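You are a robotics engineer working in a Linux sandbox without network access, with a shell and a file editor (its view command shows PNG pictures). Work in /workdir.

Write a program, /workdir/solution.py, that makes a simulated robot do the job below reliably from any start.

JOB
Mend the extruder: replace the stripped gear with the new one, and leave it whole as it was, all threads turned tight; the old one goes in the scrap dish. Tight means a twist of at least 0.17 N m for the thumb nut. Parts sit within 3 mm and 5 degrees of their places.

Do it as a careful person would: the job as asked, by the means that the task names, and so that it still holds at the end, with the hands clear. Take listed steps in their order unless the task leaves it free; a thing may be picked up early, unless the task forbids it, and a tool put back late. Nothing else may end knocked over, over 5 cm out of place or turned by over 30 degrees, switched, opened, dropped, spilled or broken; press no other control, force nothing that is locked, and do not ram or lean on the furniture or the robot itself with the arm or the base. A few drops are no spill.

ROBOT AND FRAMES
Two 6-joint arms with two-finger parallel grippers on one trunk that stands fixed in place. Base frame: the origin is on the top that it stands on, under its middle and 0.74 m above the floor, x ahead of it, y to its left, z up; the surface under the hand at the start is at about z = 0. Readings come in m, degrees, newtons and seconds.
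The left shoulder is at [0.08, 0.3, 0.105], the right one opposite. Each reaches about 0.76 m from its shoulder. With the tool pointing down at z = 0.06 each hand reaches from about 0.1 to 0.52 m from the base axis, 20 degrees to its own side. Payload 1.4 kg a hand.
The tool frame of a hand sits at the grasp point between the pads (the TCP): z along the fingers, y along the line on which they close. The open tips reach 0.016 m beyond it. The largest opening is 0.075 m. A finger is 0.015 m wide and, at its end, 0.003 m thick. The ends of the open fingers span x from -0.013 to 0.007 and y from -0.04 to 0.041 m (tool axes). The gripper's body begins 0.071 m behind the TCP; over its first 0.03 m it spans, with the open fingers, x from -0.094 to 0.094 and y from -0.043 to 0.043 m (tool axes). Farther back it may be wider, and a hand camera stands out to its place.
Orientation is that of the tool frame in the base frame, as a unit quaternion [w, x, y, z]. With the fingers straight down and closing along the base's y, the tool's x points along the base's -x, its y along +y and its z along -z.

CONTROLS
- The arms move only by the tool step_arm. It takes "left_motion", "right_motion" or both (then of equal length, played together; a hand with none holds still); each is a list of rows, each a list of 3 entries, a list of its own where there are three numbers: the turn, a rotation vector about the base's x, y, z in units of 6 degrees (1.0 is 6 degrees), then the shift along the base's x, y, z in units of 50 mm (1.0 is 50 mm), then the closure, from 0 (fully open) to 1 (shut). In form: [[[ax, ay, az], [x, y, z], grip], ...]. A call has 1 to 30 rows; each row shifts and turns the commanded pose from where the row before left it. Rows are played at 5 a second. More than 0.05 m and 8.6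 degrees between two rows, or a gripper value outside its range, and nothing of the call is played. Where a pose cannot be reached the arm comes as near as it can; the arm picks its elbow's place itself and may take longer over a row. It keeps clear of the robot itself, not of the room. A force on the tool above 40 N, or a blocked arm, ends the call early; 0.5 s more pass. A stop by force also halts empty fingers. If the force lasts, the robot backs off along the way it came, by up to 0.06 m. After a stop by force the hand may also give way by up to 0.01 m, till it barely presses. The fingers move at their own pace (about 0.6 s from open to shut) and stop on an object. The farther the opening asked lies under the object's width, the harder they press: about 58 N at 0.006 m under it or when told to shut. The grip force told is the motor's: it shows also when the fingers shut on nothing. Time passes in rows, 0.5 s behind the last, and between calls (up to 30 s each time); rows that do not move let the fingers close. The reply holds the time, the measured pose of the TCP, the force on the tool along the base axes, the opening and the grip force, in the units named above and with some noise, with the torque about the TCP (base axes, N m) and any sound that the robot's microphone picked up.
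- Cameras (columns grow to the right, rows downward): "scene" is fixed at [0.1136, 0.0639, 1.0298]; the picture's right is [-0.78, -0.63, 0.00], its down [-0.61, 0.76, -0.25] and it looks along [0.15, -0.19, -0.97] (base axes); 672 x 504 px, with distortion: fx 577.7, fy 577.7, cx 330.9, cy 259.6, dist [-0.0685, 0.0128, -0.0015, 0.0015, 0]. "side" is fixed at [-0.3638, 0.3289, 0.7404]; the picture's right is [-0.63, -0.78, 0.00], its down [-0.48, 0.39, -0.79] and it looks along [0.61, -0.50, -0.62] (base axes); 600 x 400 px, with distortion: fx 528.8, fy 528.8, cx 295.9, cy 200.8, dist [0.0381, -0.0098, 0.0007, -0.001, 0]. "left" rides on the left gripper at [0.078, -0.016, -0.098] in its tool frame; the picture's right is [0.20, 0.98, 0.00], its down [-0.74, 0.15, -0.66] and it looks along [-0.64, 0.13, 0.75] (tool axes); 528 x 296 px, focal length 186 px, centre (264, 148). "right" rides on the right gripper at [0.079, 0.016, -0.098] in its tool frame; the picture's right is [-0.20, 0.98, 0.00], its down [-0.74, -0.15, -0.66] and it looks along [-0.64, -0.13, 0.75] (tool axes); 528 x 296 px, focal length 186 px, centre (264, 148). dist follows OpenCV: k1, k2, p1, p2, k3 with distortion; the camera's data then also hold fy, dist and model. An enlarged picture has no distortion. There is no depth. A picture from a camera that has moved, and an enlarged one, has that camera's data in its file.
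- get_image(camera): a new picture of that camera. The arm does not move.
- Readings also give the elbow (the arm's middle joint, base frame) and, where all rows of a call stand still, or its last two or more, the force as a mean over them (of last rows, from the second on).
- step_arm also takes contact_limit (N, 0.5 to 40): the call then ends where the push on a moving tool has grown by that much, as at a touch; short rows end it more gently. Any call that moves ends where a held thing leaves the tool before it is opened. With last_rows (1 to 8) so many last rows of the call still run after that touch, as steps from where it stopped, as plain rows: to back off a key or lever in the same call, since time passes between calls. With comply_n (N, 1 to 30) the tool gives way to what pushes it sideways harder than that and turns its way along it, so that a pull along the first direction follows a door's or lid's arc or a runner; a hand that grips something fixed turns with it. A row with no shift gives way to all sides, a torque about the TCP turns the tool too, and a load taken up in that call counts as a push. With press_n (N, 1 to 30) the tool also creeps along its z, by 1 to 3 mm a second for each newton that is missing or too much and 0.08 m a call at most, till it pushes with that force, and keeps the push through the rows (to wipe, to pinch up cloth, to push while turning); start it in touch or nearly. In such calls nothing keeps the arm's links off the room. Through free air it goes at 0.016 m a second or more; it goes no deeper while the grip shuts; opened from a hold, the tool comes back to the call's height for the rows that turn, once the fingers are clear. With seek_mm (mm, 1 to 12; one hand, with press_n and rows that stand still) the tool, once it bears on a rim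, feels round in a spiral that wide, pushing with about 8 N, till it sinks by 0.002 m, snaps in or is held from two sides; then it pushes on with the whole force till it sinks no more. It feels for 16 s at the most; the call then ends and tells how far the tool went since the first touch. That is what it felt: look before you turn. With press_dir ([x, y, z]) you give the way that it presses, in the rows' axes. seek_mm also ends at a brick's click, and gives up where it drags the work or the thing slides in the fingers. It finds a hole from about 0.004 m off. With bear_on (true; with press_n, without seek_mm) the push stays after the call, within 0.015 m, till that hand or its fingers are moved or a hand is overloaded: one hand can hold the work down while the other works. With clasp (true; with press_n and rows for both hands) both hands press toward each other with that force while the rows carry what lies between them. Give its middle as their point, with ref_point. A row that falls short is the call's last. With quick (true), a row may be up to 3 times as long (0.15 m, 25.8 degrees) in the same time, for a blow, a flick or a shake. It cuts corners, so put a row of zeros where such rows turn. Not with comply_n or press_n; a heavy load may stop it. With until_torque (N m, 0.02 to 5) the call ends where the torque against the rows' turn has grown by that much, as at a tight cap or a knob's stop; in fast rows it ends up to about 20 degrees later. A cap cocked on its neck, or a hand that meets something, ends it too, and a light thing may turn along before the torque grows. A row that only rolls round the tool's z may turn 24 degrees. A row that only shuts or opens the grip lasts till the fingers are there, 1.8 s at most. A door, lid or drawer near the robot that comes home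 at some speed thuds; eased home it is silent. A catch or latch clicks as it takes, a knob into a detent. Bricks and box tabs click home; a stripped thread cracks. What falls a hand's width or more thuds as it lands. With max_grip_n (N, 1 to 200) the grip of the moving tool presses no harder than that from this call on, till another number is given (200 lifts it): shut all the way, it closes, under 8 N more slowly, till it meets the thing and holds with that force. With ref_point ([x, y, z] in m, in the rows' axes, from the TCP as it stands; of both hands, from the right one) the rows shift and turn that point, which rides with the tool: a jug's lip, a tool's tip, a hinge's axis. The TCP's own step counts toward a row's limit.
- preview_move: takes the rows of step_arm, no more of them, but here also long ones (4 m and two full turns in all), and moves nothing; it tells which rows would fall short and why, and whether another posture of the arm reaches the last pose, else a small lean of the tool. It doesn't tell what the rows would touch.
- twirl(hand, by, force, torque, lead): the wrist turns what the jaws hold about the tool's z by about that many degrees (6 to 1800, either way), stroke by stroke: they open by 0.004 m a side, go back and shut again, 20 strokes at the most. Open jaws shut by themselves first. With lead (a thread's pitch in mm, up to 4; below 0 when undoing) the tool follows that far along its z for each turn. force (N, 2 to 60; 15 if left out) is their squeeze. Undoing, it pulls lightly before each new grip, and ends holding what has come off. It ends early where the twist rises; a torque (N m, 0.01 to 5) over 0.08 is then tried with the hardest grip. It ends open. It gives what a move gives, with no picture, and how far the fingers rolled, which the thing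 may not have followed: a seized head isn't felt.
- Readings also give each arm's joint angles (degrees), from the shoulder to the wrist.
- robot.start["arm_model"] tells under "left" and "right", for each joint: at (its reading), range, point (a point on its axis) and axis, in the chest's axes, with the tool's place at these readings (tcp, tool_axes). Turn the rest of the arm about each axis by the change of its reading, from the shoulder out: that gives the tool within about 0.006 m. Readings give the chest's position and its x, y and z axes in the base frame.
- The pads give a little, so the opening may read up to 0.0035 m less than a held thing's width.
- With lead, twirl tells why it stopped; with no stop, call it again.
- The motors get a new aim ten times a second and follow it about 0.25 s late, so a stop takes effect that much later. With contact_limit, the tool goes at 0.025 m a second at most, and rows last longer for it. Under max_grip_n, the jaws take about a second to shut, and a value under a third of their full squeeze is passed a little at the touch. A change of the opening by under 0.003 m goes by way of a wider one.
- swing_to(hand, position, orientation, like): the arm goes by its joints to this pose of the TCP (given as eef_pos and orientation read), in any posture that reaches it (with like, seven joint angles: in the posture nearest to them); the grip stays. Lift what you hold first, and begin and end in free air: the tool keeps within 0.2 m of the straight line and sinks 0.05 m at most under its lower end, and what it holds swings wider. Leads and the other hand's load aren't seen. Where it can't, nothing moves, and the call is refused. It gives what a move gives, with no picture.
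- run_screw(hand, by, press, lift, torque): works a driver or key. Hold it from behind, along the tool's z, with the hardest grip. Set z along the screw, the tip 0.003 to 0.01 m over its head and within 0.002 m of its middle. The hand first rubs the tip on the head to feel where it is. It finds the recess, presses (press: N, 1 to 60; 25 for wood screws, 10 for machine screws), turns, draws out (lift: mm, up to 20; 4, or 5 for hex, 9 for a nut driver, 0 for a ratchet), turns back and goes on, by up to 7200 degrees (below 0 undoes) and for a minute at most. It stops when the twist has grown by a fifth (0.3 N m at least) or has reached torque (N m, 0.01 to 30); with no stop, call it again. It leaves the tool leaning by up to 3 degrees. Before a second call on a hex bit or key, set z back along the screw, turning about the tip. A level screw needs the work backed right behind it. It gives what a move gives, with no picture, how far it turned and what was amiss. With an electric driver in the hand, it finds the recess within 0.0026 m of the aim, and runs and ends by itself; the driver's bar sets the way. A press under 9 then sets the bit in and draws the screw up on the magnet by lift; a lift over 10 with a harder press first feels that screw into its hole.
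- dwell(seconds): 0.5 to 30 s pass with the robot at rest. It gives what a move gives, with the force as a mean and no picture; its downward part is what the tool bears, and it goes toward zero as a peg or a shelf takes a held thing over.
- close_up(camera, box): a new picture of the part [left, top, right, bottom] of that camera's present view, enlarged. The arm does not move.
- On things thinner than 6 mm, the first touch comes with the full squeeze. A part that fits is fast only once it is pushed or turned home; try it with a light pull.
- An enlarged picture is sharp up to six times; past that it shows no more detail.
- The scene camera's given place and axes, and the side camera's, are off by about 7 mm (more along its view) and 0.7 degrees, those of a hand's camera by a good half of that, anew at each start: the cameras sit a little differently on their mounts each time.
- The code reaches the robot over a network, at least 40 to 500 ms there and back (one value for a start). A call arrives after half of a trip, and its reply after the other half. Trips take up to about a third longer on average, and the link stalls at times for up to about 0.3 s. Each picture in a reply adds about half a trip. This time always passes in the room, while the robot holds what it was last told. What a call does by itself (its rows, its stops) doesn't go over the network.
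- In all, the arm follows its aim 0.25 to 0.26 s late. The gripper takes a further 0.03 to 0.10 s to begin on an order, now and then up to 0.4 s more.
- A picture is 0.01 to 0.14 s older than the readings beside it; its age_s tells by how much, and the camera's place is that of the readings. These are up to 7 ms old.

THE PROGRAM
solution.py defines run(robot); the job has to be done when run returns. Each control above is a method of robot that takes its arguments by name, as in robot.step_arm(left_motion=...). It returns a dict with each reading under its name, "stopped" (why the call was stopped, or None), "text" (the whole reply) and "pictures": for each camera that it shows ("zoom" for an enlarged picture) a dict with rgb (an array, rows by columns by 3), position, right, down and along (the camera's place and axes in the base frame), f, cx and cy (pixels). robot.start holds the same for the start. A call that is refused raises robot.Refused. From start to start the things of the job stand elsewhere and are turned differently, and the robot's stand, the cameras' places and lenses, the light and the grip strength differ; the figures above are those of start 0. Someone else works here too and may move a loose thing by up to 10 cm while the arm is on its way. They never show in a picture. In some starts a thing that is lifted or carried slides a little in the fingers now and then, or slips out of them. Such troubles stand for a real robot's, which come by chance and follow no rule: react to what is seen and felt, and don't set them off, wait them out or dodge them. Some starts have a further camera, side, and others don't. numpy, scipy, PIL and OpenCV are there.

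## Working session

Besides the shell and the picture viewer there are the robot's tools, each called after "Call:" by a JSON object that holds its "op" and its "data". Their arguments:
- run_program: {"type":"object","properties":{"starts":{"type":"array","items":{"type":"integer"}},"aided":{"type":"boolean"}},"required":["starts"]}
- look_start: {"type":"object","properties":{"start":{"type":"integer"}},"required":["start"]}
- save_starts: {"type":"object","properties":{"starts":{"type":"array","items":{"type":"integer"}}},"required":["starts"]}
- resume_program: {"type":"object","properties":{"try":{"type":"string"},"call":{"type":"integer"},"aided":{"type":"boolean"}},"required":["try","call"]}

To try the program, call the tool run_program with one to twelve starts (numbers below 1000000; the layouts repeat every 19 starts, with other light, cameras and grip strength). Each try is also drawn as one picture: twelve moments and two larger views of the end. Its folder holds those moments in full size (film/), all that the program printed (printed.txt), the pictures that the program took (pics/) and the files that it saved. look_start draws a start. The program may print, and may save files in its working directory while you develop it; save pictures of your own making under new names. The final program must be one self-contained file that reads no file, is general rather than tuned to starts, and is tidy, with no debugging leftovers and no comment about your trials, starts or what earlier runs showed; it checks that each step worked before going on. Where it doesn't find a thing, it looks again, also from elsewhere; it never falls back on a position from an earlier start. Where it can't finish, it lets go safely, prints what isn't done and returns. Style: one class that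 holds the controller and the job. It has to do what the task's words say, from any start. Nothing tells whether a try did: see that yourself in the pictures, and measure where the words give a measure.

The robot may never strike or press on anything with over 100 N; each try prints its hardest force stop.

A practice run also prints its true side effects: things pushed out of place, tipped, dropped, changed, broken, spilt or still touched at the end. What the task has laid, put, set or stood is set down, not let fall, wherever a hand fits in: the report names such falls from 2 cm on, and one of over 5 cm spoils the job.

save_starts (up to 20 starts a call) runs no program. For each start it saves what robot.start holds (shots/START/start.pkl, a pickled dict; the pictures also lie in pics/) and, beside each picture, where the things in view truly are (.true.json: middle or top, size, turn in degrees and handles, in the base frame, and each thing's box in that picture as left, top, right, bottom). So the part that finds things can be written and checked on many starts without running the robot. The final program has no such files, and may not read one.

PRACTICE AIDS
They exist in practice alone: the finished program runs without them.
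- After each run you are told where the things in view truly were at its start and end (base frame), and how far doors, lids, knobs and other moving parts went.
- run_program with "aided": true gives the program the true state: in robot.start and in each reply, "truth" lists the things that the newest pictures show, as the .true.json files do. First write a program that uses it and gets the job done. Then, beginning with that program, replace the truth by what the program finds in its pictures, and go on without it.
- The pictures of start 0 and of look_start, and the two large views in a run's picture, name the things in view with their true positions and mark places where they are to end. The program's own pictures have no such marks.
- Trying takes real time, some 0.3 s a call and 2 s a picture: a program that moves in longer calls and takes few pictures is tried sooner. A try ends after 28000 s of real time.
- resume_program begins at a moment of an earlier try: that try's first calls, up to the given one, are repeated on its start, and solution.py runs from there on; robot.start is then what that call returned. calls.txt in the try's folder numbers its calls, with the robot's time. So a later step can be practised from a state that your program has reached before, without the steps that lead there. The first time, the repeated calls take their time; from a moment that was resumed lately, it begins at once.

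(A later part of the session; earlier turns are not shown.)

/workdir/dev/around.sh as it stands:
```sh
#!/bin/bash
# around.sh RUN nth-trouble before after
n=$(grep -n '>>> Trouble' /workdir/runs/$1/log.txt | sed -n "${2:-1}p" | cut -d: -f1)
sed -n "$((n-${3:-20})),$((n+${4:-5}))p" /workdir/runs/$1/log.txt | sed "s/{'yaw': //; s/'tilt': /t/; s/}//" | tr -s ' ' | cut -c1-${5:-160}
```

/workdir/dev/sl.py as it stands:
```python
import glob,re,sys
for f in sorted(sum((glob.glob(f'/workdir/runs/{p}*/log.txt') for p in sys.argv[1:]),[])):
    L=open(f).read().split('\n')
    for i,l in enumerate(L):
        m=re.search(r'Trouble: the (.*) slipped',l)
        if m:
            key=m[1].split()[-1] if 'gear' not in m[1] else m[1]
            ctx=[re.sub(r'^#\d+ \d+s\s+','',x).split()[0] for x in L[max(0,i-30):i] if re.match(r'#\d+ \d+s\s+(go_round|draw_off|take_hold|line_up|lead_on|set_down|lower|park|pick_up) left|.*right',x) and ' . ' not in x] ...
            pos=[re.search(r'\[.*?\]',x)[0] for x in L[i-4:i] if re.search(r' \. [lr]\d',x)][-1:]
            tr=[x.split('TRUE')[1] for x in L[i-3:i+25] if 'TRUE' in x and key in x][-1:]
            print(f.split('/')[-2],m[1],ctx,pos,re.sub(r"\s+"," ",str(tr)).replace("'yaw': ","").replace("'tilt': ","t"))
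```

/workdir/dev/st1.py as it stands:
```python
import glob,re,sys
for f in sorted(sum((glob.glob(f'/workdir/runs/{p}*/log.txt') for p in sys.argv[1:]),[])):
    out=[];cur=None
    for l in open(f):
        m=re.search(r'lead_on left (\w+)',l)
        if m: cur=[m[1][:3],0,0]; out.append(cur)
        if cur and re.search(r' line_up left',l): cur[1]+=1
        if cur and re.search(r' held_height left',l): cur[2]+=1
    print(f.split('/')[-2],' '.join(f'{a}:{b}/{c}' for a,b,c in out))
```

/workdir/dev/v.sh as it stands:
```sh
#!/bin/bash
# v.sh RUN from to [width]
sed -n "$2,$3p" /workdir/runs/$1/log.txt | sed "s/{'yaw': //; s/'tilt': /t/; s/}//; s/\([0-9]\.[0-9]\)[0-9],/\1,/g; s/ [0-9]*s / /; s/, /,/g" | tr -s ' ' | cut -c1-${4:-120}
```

Call:
{"op": "run_program", "data": {"starts": [404,408,409,410,411,412,413,414,415,416,417,418], "aided": true}}

```text
start 404: the program ran to its end; ended at 1142 s after 651 calls; force stops 0; side effects: none; picture: runs/032_start404/film.png
truly, at the start (base frame, m): new gear middle [0.18, -0.123, 0.01], turned -168.0 degrees; extruder cover middle [0.235, 0.03, 0.087], turned -90.0 degrees; thumb nut middle [0.235, 0.086, 0.099], turned -90.0 degrees; thumb nut middle [0.235, -0.026, 0.099], turned -90.0 degrees; feed knob middle [0.235, 0.039, 0.103], turned -90.0 degrees; stripped gear middle [0.235, 0.015, 0.069], turned -90.0 degrees; scrap top [0.181, -0.228, 0.004], turned -175.0 degrees; leaflet middle [0.404, 0.119, 0.133], turned -96.0 degrees; scrap dish middle [0.181, -0.228, 0.013], turned -175.0 degrees; filament spool middle [0.615, -0.51, 0.033], turned 144.0 degrees; stock carton middle [0.615, 0.55, 0.055], turned -95.0 degrees
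truly, at the end (base frame, m): new gear middle [0.235, 0.015, 0.069], turned 126.0 degrees; extruder cover middle [0.235, 0.031, 0.087], turned -90.0 degrees; thumb nut middle [0.235, 0.086, 0.099], turned -98.0 degrees; thumb nut middle [0.235, -0.026, 0.099], turned -56.0 degrees; feed knob middle [0.235, 0.039, 0.103], turned -90.0 degrees; stripped gear middle [0.183, -0.225, 0.014], turned -94.0 degrees; scrap top [0.181, -0.228, 0.004], turned -175.0 degrees; scrap dish middle [0.181, -0.228, 0.013], turned -175.0 degrees; leaflet middle [0.404, 0.119, 0.133], turned -96.0 degrees; stock carton middle [0.615, 0.55, 0.055], turned -95.0 degrees; filament spool middle [0.615, -0.51, 0.033], turned 144.0 degrees

start 408: the program ran to its end; ended at 1423 s after 704 calls; force stops 0; side effects: none; picture: runs/032_start408/film.png
truly, at the start (base frame, m): new gear middle [0.187, -0.084, 0.01], turned 141.0 degrees; extruder cover middle [0.235, 0.08, 0.087], turned -90.0 degrees; thumb nut middle [0.235, 0.136, 0.099], turned -90.0 degrees; thumb nut middle [0.235, 0.024, 0.099], turned -90.0 degrees; feed knob middle [0.235, 0.089, 0.103], turned -90.0 degrees; stripped gear middle [0.235, 0.065, 0.069], turned -90.0 degrees; scrap top [0.245, -0.22, 0.004], turned -90.0 degrees; scrap dish middle [0.245, -0.22, 0.013], turned -90.0 degrees; leaflet middle [0.489, -0.051, 0.133], turned -84.0 degrees; filament spool middle [0.615, -0.46, 0.033], turned 144.0 degrees; stock carton middle [0.615, 0.6, 0.055], turned -95.0 degrees
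truly, at the end (base frame, m): new gear middle [0.235, 0.065, 0.069], turned 121.0 degrees; extruder cover middle [0.235, 0.08, 0.087], turned -90.0 degrees; thumb nut middle [0.235, 0.136, 0.099], turned -69.0 degrees; thumb nut middle [0.235, 0.024, 0.099], turned -65.0 degrees; feed knob middle [0.235, 0.089, 0.103], turned -91.0 degrees; stripped gear middle [0.25, -0.221, 0.014], turned 157.0 degrees; scrap top [0.245, -0.22, 0.004], turned -90.0 degrees; scrap dish middle [0.245, -0.22, 0.013], turned -90.0 degrees; leaflet middle [0.489, -0.051, 0.133], turned -84.0 degrees; filament spool middle [0.615, -0.46, 0.033], turned 144.0 degrees; stock carton middle [0.615, 0.6, 0.055], turned -95.0 degrees
Trouble: the stripped gear is not where it was.
Trouble: the stripped gear slipped out of the fingers.
Trouble: the cover slipped out of the fingers.

start 409: the program ran to its end; ended at 1280 s after 646 calls; force stops 0; side effects: none; picture: runs/032_start409/film.png
truly, at the start (base frame, m): new gear middle [0.328, -0.034, 0.01], turned 149.0 degrees; extruder cover middle [0.235, 0.03, 0.087], turned -90.0 degrees; thumb nut middle [0.235, 0.086, 0.099], turned -90.0 degrees; thumb nut middle [0.235, -0.026, 0.099], turned -90.0 degrees; feed knob middle [0.235, 0.039, 0.103], turned -90.0 degrees; stripped gear middle [0.235, 0.015, 0.069], turned -90.0 degrees; scrap top [0.245, -0.27, 0.004], turned -90.0 degrees; scrap dish middle [0.245, -0.27, 0.013], turned -90.0 degrees; leaflet middle [0.561, -0.045, 0.133], turned -83.0 degrees; filament spool middle [0.615, -0.51, 0.033], turned 144.0 degrees; stock carton middle [0.615, 0.55, 0.055], turned -95.0 degrees
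truly, at the end (base frame, m): new gear middle [0.235, 0.015, 0.069], turned 99.0 degrees; extruder cover middle [0.235, 0.03, 0.087], turned -90.0 degrees; thumb nut middle [0.235, 0.086, 0.099], turned -76.0 degrees; thumb nut middle [0.235, -0.026, 0.099], turned 127.0 degrees; feed knob middle [0.235, 0.039, 0.103], turned -90.0 degrees; stripped gear middle [0.248, -0.273, 0.014], turned 109.0 degrees; scrap top [0.245, -0.27, 0.004], turned -90.0 degrees; scrap dish middle [0.245, -0.27, 0.013], turned -90.0 degrees; stock carton middle [0.615, 0.55, 0.055], turned -95.0 degrees; filament spool middle [0.615, -0.51, 0.033], turned 144.0 degrees; leaflet middle [0.561, -0.045, 0.133], turned -83.0 degrees

start 410: the program ran to its end; ended at 1099 s after 659 calls; force stops 0; side effects: none; picture: runs/032_start410/film.png
truly, at the start (base frame, m): new gear middle [0.205, -0.206, 0.01], turned -119.0 degrees; extruder cover middle [0.235, 0.03, 0.087], turned -90.0 degrees; thumb nut middle [0.235, 0.086, 0.099], turned -90.0 degrees; thumb nut middle [0.235, -0.026, 0.099], turned -90.0 degrees; feed knob middle [0.235, 0.039, 0.103], turned -90.0 degrees; stripped gear middle [0.235, 0.015, 0.069], turned -90.0 degrees; scrap top [0.313, -0.094, 0.004], turned 70.0 degrees; scrap dish middle [0.313, -0.094, 0.013], turned 70.0 degrees; leaflet middle [0.528, 0.02, 0.133], turned -84.0 degrees; filament spool middle [0.615, -0.51, 0.033], turned 144.0 degrees; stock carton middle [0.615, 0.55, 0.055], turned -95.0 degrees
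truly, at the end (base frame, m): new gear middle [0.235, 0.015, 0.069], turned -137.0 degrees; extruder cover middle [0.235, 0.031, 0.087], turned -90.0 degrees; thumb nut middle [0.235, 0.086, 0.099], turned -108.0 degrees; thumb nut middle [0.235, -0.026, 0.099], turned -62.0 degrees; feed knob middle [0.235, 0.039, 0.103], turned -90.0 degrees; stripped gear middle [0.314, -0.096, 0.014], turned -140.0 degrees; scrap top [0.313, -0.094, 0.004], turned 71.0 degrees; scrap dish middle [0.313, -0.094, 0.013], turned 71.0 degrees; filament spool middle [0.615, -0.51, 0.033], turned 144.0 degrees; stock carton middle [0.615, 0.55, 0.055], turned -95.0 degrees; leaflet middle [0.528, 0.02, 0.133], turned -84.0 degrees

start 411: the program ran to its end; ended at 1113 s after 600 calls; force stops 0; side effects: none; picture: runs/032_start411/film.png
truly, at the start (base frame, m): new gear middle [0.251, -0.07, 0.01], turned 38.0 degrees; extruder cover middle [0.235, 0.13, 0.087], turned -90.0 degrees; thumb nut middle [0.235, 0.186, 0.099], turned -90.0 degrees; thumb nut middle [0.235, 0.074, 0.099], turned -90.0 degrees; feed knob middle [0.235, 0.139, 0.103], turned -90.0 degrees; stripped gear middle [0.235, 0.115, 0.069], turned -90.0 degrees; scrap top [0.139, -0.069, 0.004], turned 66.0 degrees; leaflet middle [0.528, 0.133, 0.133], turned -107.0 degrees; filament spool middle [0.615, -0.41, 0.033], turned 144.0 degrees; scrap dish middle [0.139, -0.069, 0.013], turned 66.0 degrees; stock carton middle [0.615, 0.65, 0.055], turned -95.0 degrees
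truly, at the end (base frame, m): new gear middle [0.235, 0.115, 0.069], turned 9.0 degrees; extruder cover middle [0.236, 0.131, 0.087], turned -90.0 degrees; thumb nut middle [0.235, 0.186, 0.099], turned -81.0 degrees; thumb nut middle [0.235, 0.074, 0.099], turned 178.0 degrees; feed knob middle [0.235, 0.139, 0.103], turned -90.0 degrees; stripped gear middle [0.141, -0.071, 0.014], turned -113.0 degrees; scrap top [0.139, -0.069, 0.004], turned 66.0 degrees; scrap dish middle [0.139, -0.069, 0.013], turned 66.0 degrees; leaflet middle [0.528, 0.133, 0.133], turned -107.0 degrees; filament spool middle [0.615, -0.41, 0.033], turned 144.0 degrees

start 412: the program ran to its end; ended at 1036 s after 632 calls; force stops 0; side effects: none; picture: runs/032_start412/film.png
truly, at the start (base frame, m): new gear middle [0.351, 0.094, 0.01], turned -64.0 degrees; extruder cover middle [0.235, 0.03, 0.087], turned -90.0 degrees; thumb nut middle [0.235, 0.086, 0.099], turned -90.0 degrees; thumb nut middle [0.235, -0.026, 0.099], turned -90.0 degrees; feed knob middle [0.235, 0.039, 0.103], turned -90.0 degrees; stripped gear middle [0.235, 0.015, 0.069], turned -90.0 degrees; scrap top [0.164, -0.103, 0.004], turned -123.0 degrees; leaflet middle [0.549, -0.098, 0.133], turned -103.0 degrees; filament spool middle [0.615, -0.51, 0.033], turned 144.0 degrees; scrap dish middle [0.164, -0.103, 0.013], turned -123.0 degrees; stock carton middle [0.615, 0.55, 0.055], turned -95.0 degrees
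truly, at the end (base frame, m): new gear middle [0.235, 0.015, 0.069], turned -113.0 degrees; extruder cover middle [0.236, 0.031, 0.087], turned -90.0 degrees; thumb nut middle [0.235, 0.086, 0.099], turned -82.0 degrees; thumb nut middle [0.235, -0.026, 0.099], turned -118.0 degrees; feed knob middle [0.235, 0.039, 0.103], turned -92.0 degrees; stripped gear middle [0.167, -0.1, 0.014], turned -32.0 degrees; scrap top [0.164, -0.103, 0.004], turned -123.0 degrees; scrap dish middle [0.164, -0.103, 0.013], turned -123.0 degrees; leaflet middle [0.549, -0.098, 0.133], turned -103.0 degrees; filament spool middle [0.615, -0.51, 0.033], turned 144.0 degrees; stock carton middle [0.615, 0.55, 0.055], turned -95.0 degrees

start 413: the program ran to its end; ended at 1084 s after 633 calls; force stops 0; side effects: none; picture: runs/032_start413/film.png
truly, at the start (base frame, m): new gear middle [0.242, -0.016, 0.01], turned 174.0 degrees; extruder cover middle [0.235, 0.13, 0.087], turned -90.0 degrees; thumb nut middle [0.235, 0.186, 0.099], turned -90.0 degrees; thumb nut middle [0.235, 0.074, 0.099], turned -90.0 degrees; feed knob middle [0.235, 0.139, 0.103], turned -90.0 degrees; stripped gear middle [0.235, 0.115, 0.069], turned -90.0 degrees; scrap top [0.245, -0.17, 0.004], turned -90.0 degrees; leaflet middle [0.463, 0.202, 0.133], turned -97.0 degrees; scrap dish middle [0.245, -0.17, 0.013], turned -90.0 degrees; filament spool middle [0.615, -0.41, 0.033], turned 144.0 degrees
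truly, at the end (base frame, m): new gear middle [0.235, 0.115, 0.069], turned 122.0 degrees; extruder cover middle [0.235, 0.13, 0.087], turned -90.0 degrees; thumb nut middle [0.235, 0.186, 0.099], turned -58.0 degrees; thumb nut middle [0.235, 0.074, 0.099], turned -93.0 degrees; feed knob middle [0.235, 0.139, 0.103], turned -90.0 degrees; stripped gear middle [0.247, -0.147, 0.014], turned -171.0 degrees; scrap top [0.245, -0.17, 0.004], turned -90.0 degrees; scrap dish middle [0.245, -0.17, 0.013], turned -90.0 degrees; leaflet middle [0.463, 0.202, 0.133], turned -97.0 degrees; filament spool middle [0.615, -0.41, 0.033], turned 144.0 degrees
Trouble: the dish is not where it was.

start 414: the program ran to its end; ended at 1181 s after 630 calls; force stops 0; side effects: none; picture: runs/032_start414/film.png
truly, at the start (base frame, m): new gear middle [0.145, 0.122, 0.01], turned 130.0 degrees; extruder cover middle [0.235, 0.03, 0.087], turned -90.0 degrees; thumb nut middle [0.235, 0.086, 0.099], turned -90.0 degrees; thumb nut middle [0.235, -0.026, 0.099], turned -90.0 degrees; feed knob middle [0.235, 0.039, 0.103], turned -90.0 degrees; scrap top [0.131, -0.1, 0.004], turned -87.0 degrees; leaflet middle [0.463, 0.063, 0.133], turned -76.0 degrees; filament spool middle [0.615, -0.51, 0.033], turned 144.0 degrees; scrap dish middle [0.131, -0.1, 0.013], turned -87.0 degrees; stock carton middle [0.615, 0.55, 0.055], turned -95.0 degrees
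truly, at the end (base frame, m): new gear middle [0.235, 0.015, 0.069], turned 173.0 degrees; extruder cover middle [0.235, 0.031, 0.087], turned -90.0 degrees; thumb nut middle [0.235, 0.086, 0.099], turned -77.0 degrees; thumb nut middle [0.235, -0.026, 0.099], turned -76.0 degrees; feed knob middle [0.235, 0.039, 0.103], turned -91.0 degrees; stripped gear middle [0.135, -0.099, 0.014], turned -87.0 degrees; scrap top [0.131, -0.1, 0.004], turned -87.0 degrees; scrap dish middle [0.131, -0.1, 0.013], turned -87.0 degrees; leaflet middle [0.463, 0.063, 0.133], turned -76.0 degrees; stock carton middle [0.615, 0.55, 0.055], turned -95.0 degrees; filament spool middle [0.615, -0.51, 0.033], turned 144.0 degrees
Trouble: the first thumb nut slipped out of the fingers.

start 415: the program ran to its end; ended at 1398 s after 764 calls; force stops 0; side effects: none; picture: runs/032_start415/film.png
truly, at the start (base frame, m): new gear middle [0.314, 0.117, 0.01], turned 17.0 degrees; extruder cover middle [0.185, 0.13, 0.087], turned -90.0 degrees; thumb nut middle [0.185, 0.186, 0.099], turned -90.0 degrees; thumb nut middle [0.185, 0.074, 0.099], turned -90.0 degrees; feed knob middle [0.185, 0.139, 0.103], turned -90.0 degrees; scrap top [0.102, 0.087, 0.004], turned -92.0 degrees; filament spool middle [0.565, -0.41, 0.033], turned 144.0 degrees; leaflet middle [0.503, 0.137, 0.133], turned -74.0 degrees; scrap dish middle [0.102, 0.087, 0.013], turned -92.0 degrees; stock carton middle [0.565, 0.65, 0.055], turned -95.0 degrees
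truly, at the end (base frame, m): new gear middle [0.185, 0.115, 0.069], turned -34.0 degrees; extruder cover middle [0.185, 0.13, 0.087], turned -90.0 degrees; thumb nut middle [0.185, 0.186, 0.099], turned -76.0 degrees; thumb nut middle [0.185, 0.074, 0.099], turned -70.0 degrees; feed knob middle [0.185, 0.139, 0.103], turned -89.0 degrees; stripped gear middle [0.105, 0.107, 0.014], turned -81.0 degrees; scrap top [0.102, 0.087, 0.004], turned -92.0 degrees; filament spool middle [0.565, -0.41, 0.033], turned 144.0 degrees; leaflet middle [0.503, 0.137, 0.133], turned -74.0 degrees; scrap dish middle [0.102, 0.087, 0.013], turned -92.0 degrees; stock carton middle [0.565, 0.65, 0.055], turned -95.0 degrees
Trouble: the feed knob slipped out of the fingers.

start 416: the program ran to its end; ended at 1225 s after 589 calls; force stops 0; side effects: none; picture: runs/032_start416/film.png
truly, at the start (base frame, m): new gear middle [0.26, 0.038, 0.01], turned -15.0 degrees; extruder cover middle [0.329, 0.209, 0.087], turned -135.0 degrees; thumb nut middle [0.368, 0.248, 0.099], turned -135.0 degrees; thumb nut middle [0.289, 0.169, 0.099], turned -135.0 degrees; feed knob middle [0.335, 0.215, 0.103], turned -135.0 degrees; stripped gear middle [0.318, 0.198, 0.069], turned -135.0 degrees; scrap top [0.103, 0.093, 0.004], turned -38.0 degrees; filament spool middle [0.216, -0.442, 0.033], turned 99.0 degrees; leaflet middle [0.56, -0.031, 0.133], turned -147.0 degrees; scrap dish middle [0.103, 0.093, 0.013], turned -38.0 degrees
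truly, at the end (base frame, m): new gear middle [0.318, 0.198, 0.069], turned 80.0 degrees; extruder cover middle [0.329, 0.208, 0.087], turned -135.0 degrees; thumb nut middle [0.368, 0.248, 0.099], turned -104.0 degrees; thumb nut middle [0.289, 0.169, 0.099], turned -126.0 degrees; feed knob middle [0.335, 0.215, 0.103], turned -136.0 degrees; stripped gear middle [0.106, 0.096, 0.014], turned 131.0 degrees; scrap top [0.103, 0.093, 0.004], turned -39.0 degrees; filament spool middle [0.216, -0.442, 0.033], turned 99.0 degrees; scrap dish middle [0.103, 0.093, 0.013], turned -39.0 degrees; leaflet middle [0.56, -0.031, 0.133], turned -147.0 degrees
Trouble: the second thumb nut slipped out of the fingers.

start 417: the program ran to its end; ended at 1195 s after 650 calls; force stops 0; side effects: none; picture: runs/032_start417/film.png
truly, at the start (base frame, m): new gear middle [0.238, -0.049, 0.01], turned 103.0 degrees; extruder cover middle [0.185, 0.08, 0.087], turned -90.0 degrees; thumb nut middle [0.185, 0.136, 0.099], turned -90.0 degrees; thumb nut middle [0.185, 0.024, 0.099], turned -90.0 degrees; feed knob middle [0.185, 0.089, 0.103], turned -90.0 degrees; stripped gear middle [0.185, 0.065, 0.069], turned -90.0 degrees; scrap top [0.195, -0.22, 0.004], turned -90.0 degrees; scrap dish middle [0.195, -0.22, 0.013], turned -90.0 degrees; filament spool middle [0.565, -0.46, 0.033], turned 144.0 degrees; leaflet middle [0.46, 0.037, 0.133], turned -81.0 degrees; stock carton middle [0.565, 0.6, 0.055], turned -95.0 degrees
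truly, at the end (base frame, m): new gear middle [0.185, 0.065, 0.069], turned 101.0 degrees; extruder cover middle [0.185, 0.08, 0.087], turned -90.0 degrees; thumb nut middle [0.185, 0.136, 0.099], turned -79.0 degrees; thumb nut middle [0.185, 0.024, 0.099], turned -81.0 degrees; feed knob middle [0.185, 0.089, 0.103], turned -91.0 degrees; stripped gear middle [0.196, -0.218, 0.014], turned -30.0 degrees; scrap top [0.195, -0.22, 0.004], turned -90.0 degrees; scrap dish middle [0.195, -0.22, 0.013], turned -90.0 degrees; filament spool middle [0.565, -0.46, 0.033], turned 144.0 degrees; leaflet middle [0.46, 0.037, 0.133], turned -81.0 degrees; stock carton middle [0.565, 0.6, 0.055], turned -95.0 degrees

start 418: the program ran to its end; ended at 1214 s after 611 calls; force stops 0; side effects: none; picture: runs/032_start418/film.png
truly, at the start (base frame, m): new gear middle [0.113, -0.08, 0.01], turned -165.0 degrees; extruder cover middle [0.235, 0.03, 0.087], turned -90.0 degrees; thumb nut middle [0.235, 0.086, 0.099], turned -90.0 degrees; thumb nut middle [0.235, -0.026, 0.099], turned -90.0 degrees; feed knob middle [0.235, 0.039, 0.103], turned -90.0 degrees; stripped gear middle [0.235, 0.015, 0.069], turned -90.0 degrees; scrap top [0.222, -0.133, 0.004], turned -176.0 degrees; scrap dish middle [0.222, -0.133, 0.013], turned -176.0 degrees; leaflet middle [0.531, -0.01, 0.133], turned -72.0 degrees; filament spool middle [0.615, -0.51, 0.033], turned 144.0 degrees; stock carton middle [0.615, 0.55, 0.055], turned -95.0 degrees
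truly, at the end (base frame, m): new gear middle [0.235, 0.015, 0.069], turned -165.0 degrees; extruder cover middle [0.235, 0.03, 0.087], turned -90.0 degrees; thumb nut middle [0.235, 0.086, 0.099], turned -80.0 degrees; thumb nut middle [0.235, -0.026, 0.099], turned -170.0 degrees; feed knob middle [0.235, 0.039, 0.103], turned -90.0 degrees; stripped gear middle [0.225, -0.135, 0.014], turned 3.0 degrees; scrap top [0.222, -0.133, 0.004], turned -176.0 degrees; scrap dish middle [0.222, -0.133, 0.013], turned -176.0 degrees; filament spool middle [0.615, -0.51, 0.033], turned 144.0 degrees; stock carton middle [0.615, 0.55, 0.055], turned -95.0 degrees; leaflet middle [0.531, -0.01, 0.133], turned -72.0 degrees
```

```bash
cd /workdir; grep -h "is tight" runs/03[12]_*/log.txt | sed 's/.*at //' | cut -c1-4 | sort | uniq -c | tr '\n' ' '; echo; for r in 032_start409 032_start411 032_start418 032_start410; do echo == $r; n=$(grep -n "second thumb nut is tight" runs/$r/log.txt | cut -d: -f1); dev/v.sh $r $((n-32)) $((n+6)) 110 | grep -v "fit\[" | sed 's/\[[^]]*\] y/y/; s/F \[[^]]*\]//' | tr '\n' '|' ; echo; done; grep -il "crack" runs/03[12]_*/log.txt
```

```text
      9 0.41       4 0.42       8 0.43       1 0.44       7 0.45       8 0.46       3 0.47       2 0.48       1 0.51 
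== 032_start409
#561 sight_mounted -> True raised 3.2|#562 . l14 y-150 t8.3  Tz 0.07 w 0.0238 36 |#563 . l13 y17 t7.9  Tz 0.0 w 0.0367 0 | TRUE thumb nut# [235. -26. 100.] 90.0,t0|#564 . l14 y-150 t8.2  Tz 0.05 w 0.0238 32 |#565 . l13 y16 t8.1  Tz 0.01 w 0.0367 0 |#566 . l14 y-150 t8.2  Tz 0.0 w 0.0237 32 |#567 . l13 y17 t8.0  Tz -0.01 w 0.0367 0 |#568 . l14 y-150 t8.5  Tz 0.06 w 0.0238 36 |#569 . l13 y16 t8.0  Tz -0.02 w 0.0367 0 |#569 sight_mounted left second thumb nut|#571 sight_mounted -> True raised 1.7| TRUE thumb nut# [235. -26. 99.] -55.0,t0|#572 . l14 y-150 t8.8  Tz 0.01 w 0.0238 36 |#573 . l13 y16 t7.9  Tz 0.0 w 0.0367 0 |#574 . l14 y-148 t8.5  Tz -0.27 w 0.0237 36 stopped in row 14 (left hand):|#575 . l13 y19 t7.5  Tz -0.03 w 0.0367 0 |#575 sight_mounted left second thumb nut|#577 sight_mounted -> True raised 1.0|#577 tighten left second thumb nut 16.5904 -153.4096|#578 . l1 y18 t7.5  Tz 0.04 w 0.0367 0 |#579 . l1 y17 t7.8  Tz 0.01 w 0.0367 0 |#580 . l0 y17 t7.7  Tz 0.05 w 0.0237 53 |#581 . l2 y9 t7.7  Tz 0.4 w 0.0237 53 |#582 . l0 y8 t7.7  Tz 0.32 w 0.0237 53 |#583 . l1 y5 t7.7  Tz 0.45 w 0.0237 53 |#584 . l0 y4 t7.7  Tz 0.36 w 0.0237 53 |>>> The second thumb nut is tight,at 0.41 N m on the wrist.|#584 tighten -> True raised 1.0|#585 . l1 y4 t7.8  Tz 0.11 w 0.0237 53 |#586 . l0 y4 t7.7  Tz 0.02 w 0.0387 0 |#587 . l3 y4 t8.1  Tz 0.03 w 0.0387 0 |#587 sight_mounted left second thumb nut|
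== 032_start411
#519 sight_mounted -> True raised 1.1|#520 . l14 y-130 t1.4  Tz 0.01 w 0.0237 37 |#521 . l13 y37 t0.2  Tz -0.01 w 0.0377 0 | TRUE thumb nut# [235. 74. 100.] 108.0,t0|#522 . l14 y-130 t1.5  Tz -0.01 w 0.0239 32 |#523 . l13 y36 t0.3  Tz -0.01 w 0.0369 0 |#524 . l14 y-130 t1.6  Tz 0.05 w 0.0237 36 |#525 . l13 y37 t0.3  Tz 0.01 w 0.0367 0 |#526 . l14 y-130 t1.5  Tz 0.03 w 0.0239 33 |#527 . l13 y37 t0.2  Tz -0.04 w 0.0369 0 |#527 sight_mounted left second thumb nut|#529 sight_mounted -> True raised -0.1| TRUE thumb nut# [235. 74. 99.] -13.0,t0|#530 . l14 y-130 t1.7  Tz 0.04 w 0.0238 35 |#531 . l13 y36 t0.2  Tz -0.02 w 0.0368 0 |#532 . l14 y-129 t1.4  Tz -0.25 w 0.0237 36 stopped in row 14 (left hand): th|#533 . l13 y38 t0.8  Tz -0.04 w 0.0367 0 |#533 sight_mounted left second thumb nut|#535 sight_mounted -> True raised -0.7|#535 tighten left second thumb nut 36.4288 -133.5712|#536 . l1 y38 t0.4  Tz -0.01 w 0.0367 0 |#537 . l0 y38 t0.6  Tz 0.06 w 0.0235 54 |#538 . l2 y30 t0.8  Tz 0.35 w 0.0235 54 |#539 . l0 y29 t0.7  Tz 0.29 w 0.0235 54 |#540 . l1 y25 t0.5  Tz 0.49 w 0.0235 54 |#541 . l0 y25 t0.4  Tz 0.38 w 0.0235 54 |>>> The second thumb nut is tight,at 0.43 N m on the wrist.|#541 tighten -> True raised -0.7|#542 . l1 y25 t0.5  Tz 0.02 w 0.0235 54 |#543 . l0 y25 t0.5  Tz 0.0 w 0.0385 0 |#544 . l3 y25 t0.3  Tz -0.01 w 0.0385 0 |#544 sight_mounted left second thumb nut|
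== 032_start418
#535 sight_mounted -> True raised 2.3|#536 . l14 y-146 t4.9  Tz 0.0 w 0.0238 29 |#537 . l13 y21 t4.1  Tz -0.03 w 0.0367 0 | TRUE thumb nut# [235. -26. 100.] 84.0,t0|#538 . l14 y-147 t5.0  Tz 0.07 w 0.024 34 |#539 . l13 y20 t4.0  Tz -0.04 w 0.037 0 |#540 . l14 y-146 t4.7  Tz 0.07 w 0.0238 34 |#541 . l13 y20 t4.0  Tz -0.02 w 0.0367 0 |#542 . l14 y-146 t4.6  Tz 0.01 w 0.0238 29 |#543 . l13 y20 t4.0  Tz 0.03 w 0.0367 0 |#543 sight_mounted left second thumb nut|#545 sight_mounted -> True raised 0.8| TRUE thumb nut# [235. -26. 99.] -60.0,t0|#546 . l14 y-146 t4.6  Tz 0.06 w 0.024 34 |#547 . l13 y20 t3.9  Tz 0.03 w 0.037 0 |#548 . l14 y-77 t4.5  Tz -0.24 w 0.0238 34 stopped in row 10 (left hand): t|#549 . l8 y23 t3.6  Tz -0.05 w 0.0367 0 |#549 sight_mounted left second thumb nut|#551 sight_mounted -> True raised 0.4|#551 tighten left second thumb nut 20.1859 -149.8141|#552 . l1 y22 t4.0  Tz 0.02 w 0.0367 0 |#553 . l0 y22 t4.0  Tz -0.03 w 0.0235 58 |#554 . l2 y13 t4.0  Tz 0.4 w 0.0235 59 |#555 . l0 y12 t4.0  Tz 0.31 w 0.0235 58 |#556 . l1 y8 t4.0  Tz 0.42 w 0.0235 58 |#557 . l0 y8 t4.0  Tz 0.35 w 0.0235 58 |#558 . l1 y4 t4.1  Tz 0.49 w 0.0235 58 |#559 . l0 y3 t4.2  Tz 0.46 w 0.0235 58 |>>> The second thumb nut is tight,at 0.47 N m on the wrist.|#559 tighten -> True raised 0.4|#560 . l1 y3 t4.3  Tz 0.12 w 0.0235 58 |#561 . l0 y3 t4.5  Tz 0.02 w 0.0385 0 |#562 . l3 y3 t4.6  Tz 0.02 w 0.0385 0 |#562 sight_mounted left second thumb nut|
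== 032_start410
#582 sight_mounted left second thumb nut|#584 sight_mounted -> True raised 2.7| TRUE thumb nut# [235. -26. 100.] -100.0,t0|#585 . l14 y-139 t4.3  Tz 0.01 w 0.0237 29 |#586 . l13 y28 t3.9  Tz 0.0 w 0.0368 0 |#587 . l14 y-139 t4.2  Tz 0.06 w 0.024 30 |#588 . l13 y28 t4.0  Tz 0.0 w 0.0368 0 |#589 . l14 y-139 t4.6  Tz 0.06 w 0.0237 33 |#590 . l13 y28 t4.0  Tz -0.01 w 0.0368 0 | TRUE thumb nut# [235. -26. 99.] 117.0,t0|#591 . l14 y-139 t4.5  Tz 0.03 w 0.0237 30 |#592 . l13 y28 t4.0  Tz -0.02 w 0.0368 0 |#592 sight_mounted left second thumb nut|#594 sight_mounted -> True raised 1.1|#595 . l14 y-137 t4.8  Tz -0.25 w 0.024 30 stopped in row 14 (left hand): |#596 . l13 y29 t3.6  Tz -0.01 w 0.0371 0 |#596 sight_mounted left second thumb nut|#598 sight_mounted -> True raised 1.1|#598 tighten left second thumb nut 27.7454 -142.2546|#599 . l1 y30 t3.5  Tz -0.01 w 0.0371 0 |#600 . l1 y29 t3.5  Tz 0.01 w 0.0371 0 |#601 . l0 y29 t3.5  Tz -0.01 w 0.0237 50 |#602 . l2 y20 t3.6  Tz 0.43 w 0.0237 49 |#603 . l0 y20 t3.6  Tz 0.33 w 0.0237 50 |#604 . l1 y16 t3.6  Tz 0.51 w 0.0237 50 |#605 . l0 y15 t3.6  Tz 0.4 w 0.0237 50 |>>> The second thumb nut is tight,at 0.46 N m on the wrist.|#605 tighten -> True raised 1.1|#606 . l1 y15 t3.6  Tz 0.06 w 0.0237 50 |#607 . l0 y15 t3.6  Tz 0.03 w 0.0387 0 |#608 . l3 y15 t3.7  Tz 0.02 w 0.0387 0 |#608 sight_mounted left second thumb nut|
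```

```bash
cd /workdir/dev; python3 sl.py 025 030 031 032; python3 st1.py 032 | tail -15
```

```text
025_start304 cover ['park', 'set_down', 'go_round'] ['[299.5 244.1  38.5]'] [" extruder cover [283. 238. 5.] {31.0, t0}"]
025_start315 new gear ['take_hold', 'lead_on', 'go_round'] ['[155.9 -76.4 137.6]'] [" new gear [137. -75. 10.] {-120.0, t0}"]
025_start315 cover ['pick_up', 'go_round', 'take_hold'] ['[281.  200.7  33.3]'] [" extruder cover [278. 199. 22.] {2.0, t0}"]
025_start315 cover ['take_hold', 'lead_on', 'go_round'] ['[277.5 103.8 142.7]'] [" extruder cover [286. 154. 5.] {-20.0, t0}"]
025_start319 first thumb nut ['take_hold', 'lead_on', 'go_round'] ['[238.  129.2 141.4]'] [" thumb nut [312. 140. 7.] {78.0, t0}"]
025_start321 cover ['take_hold', 'lead_on', 'go_round'] ['[330.7 344.7 134.5]'] [" extruder cover [336. 372. 6.] {-151.0, t0}"]
030_start325 first thumb nut ['park', 'set_down', 'go_round'] ['[207.2 171.2 115.4]'] []
030_start337 second thumb nut ['pick_up', 'go_round', 'take_hold'] ['[301.4 237.3  36.9]'] [" thumb nut# [293. 252. 7.] {-80.0, t0}"]
030_start346 first thumb nut ['take_hold', 'lead_on', 'go_round'] ['[258.8 131.2 131.4]'] [" thumb nut [299. 206. 7.] {-48.0, t0}"]
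031_start400 second thumb nut ['park', 'set_down', 'go_round'] ['[356.8 122.7  43.1]'] [" thumb nut# [354. 127. 7.] {-133.0, t0}"]
031_start404 second thumb nut ['take_hold', 'lead_on', 'go_round'] ['[352.4 352.2 163.7]'] [" thumb nut# [407. 422. 7.] {-155.0, t180}"]
031_start404 second thumb nut ['park', 'set_down', 'go_round'] ['[118.8 483.8  41.2]'] [" thumb nut# [102. 551. 7.] {31.0, t180}"]
031_start405 first thumb nut ['park', 'set_down', 'go_round'] ['[286.5 213.  170. ]'] [" thumb nut [318. 261. 7.] {-109.0, t180}"]
031_start405 second thumb nut ['take_hold', 'lead_on', 'go_round'] ['[387.6 391.  192.7]'] [" thumb nut# [426. 449. 13.] {-70.0, t90}"]
032_start408 stripped gear ['go_round', 'take_hold', 'go_round'] ['[187.2  17.5 106.4]'] [" stripped gear [147. 55. 10.] {-109.0, t0}"]
032_start408 cover ['take_hold', 'lead_on', 'go_round'] ['[287.9 242.5 136.3]'] [" extruder cover [310. 245. 23.] {16.0, t0}"]
032_start414 first thumb nut ['take_hold', 'lead_on', 'go_round'] ['[249.9 445.4 160.2]'] [" thumb nut [251. 494. 7.] {-30.0, t0}"]
032_start415 feed knob ['take_hold', 'lead_on', 'go_round'] ['[190.3 127.9 142.5]'] [" feed knob [265. 177. 9.] {-82.0, t0}"]
032_start416 second thumb nut ['park', 'set_down', 'go_round'] ['[357.1  80.4  43.6]'] [" thumb nut# [351. 80. 7.] {-157.0, t0}"]
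032_start404 new:1/1 cov:1/1 fir:1/1 sec:1/1 fee:1/1
032_start408 new:1/1 cov:0/0 cov:1/2 fir:1/1 sec:1/1 fee:1/1
032_start409 new:1/1 cov:1/1 fir:1/1 sec:1/1 fee:1/1
032_start410 new:1/1 cov:1/1 fir:1/1 sec:1/1 fee:1/1
032_start411 new:1/1 cov:1/1 fir:1/1 sec:1/1 fee:1/1
032_start412 new:1/1 cov:1/1 fir:1/1 sec:1/1 fee:1/1
032_start413 new:1/1 cov:1/1 fir:1/1 sec:1/1 fee:1/1
032_start414 new:1/1 cov:1/1 fir:0/0 fir:1/1 sec:1/1 fee:1/1
032_start415 new:1/1 cov:1/1 fir:1/1 sec:1/1 fee:0/0 fee:1/1
032_start416 new:1/1 cov:1/1 fir:1/1 sec:1/1 fee:1/1
032_start417 new:1/1 cov:1/1 fir:1/1 sec:1/1 fee:1/1
032_start418 new:1/1 cov:1/1 fir:1/1 sec:1/1 fee:1/1
```

```bash
cd /workdir/dev; ./around.sh 032_start408 1 14 12 120; echo ......; ./around.sh 032_start408 3 4 34 120; echo ......; ./around.sh 032_start413 1 12 14 120; echo .....; ./around.sh 031_start404 1 10 10 120
```

```text
#266 582s go_round right [234.8 88.1 165. ]
#267 589s . r22 [232.1 85.8 166.4] y66 t16.0 F [-1.17, -3.1, -1.37] Tz 0.03 w 0.075 0 
#268 589s fit[54] n14 sh0.82 e663 [-1.7 7.3 5.1] [1.8 1. 4.4] 2.0s
#268 589s go_round right [234.8 88.1 165. ]
#269 594s . r8 [235.5 90.3 164.1] y109 t12.8 F [-0.87, -2.24, -1.44] Tz -0.02 w 0.075 0 
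#270 594s fit[55] n14 sh0.77 e543 [-1.2 -0.6 0.3] [-0.2 -0.1 0.6] 1.6s
#270 594s go_round right [234.8 88.1 165. ]
#271 601s . r15 [236.9 87.8 164.6] y23 t11.9 F [-1.65, -2.99, -2.1] Tz 0.04 w 0.075 0 
#272 601s fit[56] n14 sh0.75 e750 [ 0.3 -0. -0.4] [ 0. 0.3 -0.2] 1.6s
#272 601s reach_round right stripped gear [139. 1. 27.5]
#272 601s go_round right [139. 1. 47.5]
 TRUE stripped gear [151. 46. 10.] -104.0, t0
#274 618s . r29 [135.6 0.3 48.1] y99 t0.5 F [0.0, 0.16, 0.94] Tz -0.04 w 0.0319 0 
#275 618s fit[57] n3 sh0.17 e187 [-25.5 -1.8 2.8] [-0.3 0.8 -0.4] 0.8s
>>> Trouble: the stripped gear is not where it was.
#275 618s back_off stripped gear
#276 620s . r1 [135.7 0.2 48. ] y99 t0.5 F [-0.01, -0.27, 0.53] Tz -0.03 w 0.0319 0 
#277 622s . r0 [136.2 0.4 47.4] y99 t0.7 F [-0.53, -1.28, -0.06] Tz -0.05 w 0.0437 0 
#278 624s . r2 [136.2 0.9 53.6] y99 t0.8 F [-0.08, 0.25, -1.07] Tz -0.02 w 0.0437 0 
#278 624s scrap stripped gear
#278 624s look_round
#279 624s find stripped gear
#280 624s locate[58] 0.73 (array([149.7, 52.2]), -118)
#280 624s fetch stripped gear 
#280 624s look_round
#281 624s pick_up right stripped gear [149.7 52.2 27. ]
#281 624s reach_round right stripped gear [149.7 52.2 27. ]
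......
#405 851s lead_on left cover [234.6 101. 99.7]
#405 851s go_round left [234.6 101. 141.7]
 TRUE extruder cover [309. 244. 5.] 16.0, t0
#406 855s . l20 [287.9 242.5 136.3] y-9 t0.6 F [2.4, 1.2, 1.1] Tz -0.03 w 0.0 45 stopped in row 9 (left hand): the held 
>>> Trouble: the cover slipped out of the fingers.
#406 855s back_off cover
#407 857s . l1 [288. 242.9 136.2] y-8 t0.6 F [1.8, -0.63, 0.92] Tz -0.03 w 0.0 45 
#408 858s . l0 [288. 242.9 136.2] y-8 t0.6 F [1.86, -0.23, 0.9] Tz -0.03 w 0.0 44 
#409 859s . l2 [289.6 242.7 144.6] y-6 t0.8 F [0.22, -0.07, -1.06] Tz -0.01 w 0.0 44 
#409 859s put_on cover
#409 859s fetch cover 
#409 859s find cover
#410 859s locate[116] 0.93 (array([309.6, 255.5]), 17)
#410 859s pick_up left cover [296.2 251.5 17.7]
#410 859s reach_round left cover [296.2 251.5 17.7]
#410 859s go_round left [296.2 251.5 42.7]
#411 863s . l5 [295.1 250.9 45.5] y16 t0.3 F [0.06, -0.09, 0.4] Tz -0.03 w 0.0605 0 
#412 863s fit[117] n1 sh1.00 e202 [-3. -0.7 -2. ] [ 0.2 0.2 -0.4] 0.1s
#413 865s . l1 [295.6 251. 36.4] y17 t0.2 F [0.0, 0.05, 0.9] Tz 0.0 w 0.0605 0 
#414 865s fit[118] n1 sh1.00 e202 [-0.7 -0.2 -0.8] [ 0.2 0.1 -0.1] 0.1s
#415 868s . l3 [293.2 248.5 16.9] y16 t0.3 F [-0.08, 0.42, 1.21] Tz -0.03 w 0.0605 0 
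#416 869s . l1 [293.6 249.4 16.1] y16 t0.3 F [-0.92, 0.32, 0.36] Tz -0.05 w 0.0605 0 
#417 871s . l1 [294.2 248.8 16.1] y16 t0.4 F [-2.01, 0.51, -0.29] Tz 0.01 w 0.0605 0 
#418 871s fit[119] n1 sh1.00 e202 [-0.7 -0.3 -0.5] [ 0.2 0. -0.1] 0.1s
#418 871s take_hold left cover
 TRUE extruder cover [309. 245. 5.] 16.0, t0
#419 873s . l0 [294.9 248.7 16.6] y16 t0.3 F [-1.54, 0.64, 0.13] Tz -0.02 w 0.0431 58 
 TRUE extruder cover [310. 245. 23.] 16.0, t0
#420 875s . l3 [296. 249.5 34.4] y16 t0.4 F [-0.09, 0.41, -1.69] Tz -0.05 w 0.0431 58 
 TRUE extruder cover [311. 245. 23.] 16.0, t0
#421 875s fit[120] n1 sh1.00 e173 [-0.1 0.2 -0. ] [ 0.2 -0. -0. ] 0.1s
#421 875s held [-13.7 0.2 17.6] axis [ 0.2 -0. ] at [309.2 253.9 16.9]
#421 875s lead_on left cover [234.5 101.7 99.7]
#421 875s go_round left [234.5 101.7 141.7]
 TRUE extruder cover [233. 79. 130.] -89.0, t1
#422 882s . l22 [233.1 100.7 144.1] y-89 t0.6 F [-1.03, 1.87, -1.66] Tz 0.02 w 0.0431 58 
#423 882s fit[121] n1 sh0.98 e173 [ 0. -0.1 -0.1] [-0. 0.1 -0. ] 0.1s
#423 882s held [-13.7 0.2 17.7] axis [0.1 0. ] at [233.3 85.8 126.8]
#424 882s fit[122] n17 sh0.84 e116 [2. 0.6 0.4] [-0. -0.4 0.1] 1.3s
......
#233 450s . l1 [236.5 108.4 112.9] y-90 t0.4 F [-0.13, 0.24, -1.12] Tz 0.02 w 0.0146 54 
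#233 450s draw_off -> True raised 0.0
 TRUE stripped gear [238. 107. 96.] -91.0, t1
#234 451s . l1 [237.8 102.3 113.3] y-91 t0.6 F [-1.03, 1.58, -1.02] Tz -0.01 w 0.0146 54 
#235 451s fit[55] n3 sh0.81 e252 [ 0.3 -0.2 -0.3] [ 0.1 -0.1 0. ] 0.7s
#235 451s held [-0.4 -0.2 27.8] axis [0.1 0.2] at [238.5 102.1 85.3]
#235 451s look_round
#236 451s locate[56] 0.95 (array([144.8, -15.4]), 42)
#236 451s go_round left [ 247.1 -153.8 71.8]
 TRUE stripped gear [ 243. -146. 54.] -170.0, t3
#237 459s . l20 [ 244.4 -151.3 74.1] y-170 t3.8 F [-0.5, -0.22, 0.13] Tz 0.0 w 0.0146 54 
#238 459s locate[57] 0.57 (array([ 244.4, -183.8]), -90)
>>> Trouble: the dish is not where it was.
#238 459s back_off stripped gear
 TRUE stripped gear [ 244. -146. 54.] -170.0, t3
#239 462s . l1 [ 245.7 -151.2 73.5] y-170 t3.8 F [-1.14, 2.91, -0.67] Tz 0.01 w 0.0146 54 
 TRUE stripped gear [ 246. -150. 64.] -170.0, t4
#240 463s . l2 [ 247.1 -154.4 83.6] y-170 t4.5 F [-1.29, 3.73, -1.83] Tz 0.01 w 0.0146 54 
#240 463s scrap stripped gear
#240 463s look_round
#241 463s locate[58] 0.34 (array([ 252.7, -200.7]), -172)
#241 463s locate[58] 0.94 (array([144.8, -15.5]), 42)
#241 463s locate[58] 0.93 (array([187. , 449.1]), -9)
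#241 463s locate[58] 0.86 (array([264.2, 352.2]), -120)
#241 463s park left right
#241 463s look_round
#242 463s locate[59] 0.34 (array([ 252.8, -200.9]), -171)
.....
#258 541s . r8 [233.8 23.9 161.9] y105 t11.6 F [1.37, 2.51, 1.34] Tz -0.01 w 0.075 0 
#259 541s fit[56] n14 sh0.69 e560 [0.5 0.1 0.8] [-0. -0.2 0.3] 1.1s
#259 541s go_round right [235. 24.2 165. ]
#260 546s . r15 [239.1 26. 167.3] y19 t12.1 F [-0.73, -0.47, -0.13] Tz 0.01 w 0.075 0 
#261 546s fit[57] n14 sh0.74 e782 [ 0.2 0.4 -0.5] [ 0.1 -0.1 -0.3] 1.5s
#261 546s reach_round right stripped gear [142.6 -20.4 27.3]
#261 546s go_round right [142.6 -20.4 72.3]
 TRUE stripped gear [ 82. -67. 10.] -98.0, t0
#262 552s . r12 [141.3 -22.6 72. ] y89 t1.2 F [0.85, 2.44, 0.44] Tz -0.01 w 0.0315 0 
#263 552s fit[58] n3 sh0.00 e332 [-1.3 2.7 0.1] [0. 0. 0.2] 0.8s
>>> Trouble: the stripped gear is not where it was.
#263 552s back_off stripped gear
#264 554s . r1 [140.4 -23.4 71.4] y89 t1.2 F [0.93, 2.14, 0.32] Tz -0.02 w 0.0315 0 
#265 555s . r0 [140.4 -23.4 71.4] y89 t1.2 F [0.72, 2.27, 0.39] Tz 0.0 w 0.0315 0 
#266 556s . r2 [140.3 -22. 78.8] y89 t0.8 F [0.49, 0.19, -1.05] Tz 0.0 w 0.0315 0 
#266 556s scrap stripped gear
#266 556s look_round
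#267 556s locate[59] 0.67 (array([360.2, 390.9]), 71)
#267 556s find stripped gear
#268 556s locate[60] 0.81 (array([ 79.7, -73.8]), -132)
#268 556s fetch stripped gear 
```

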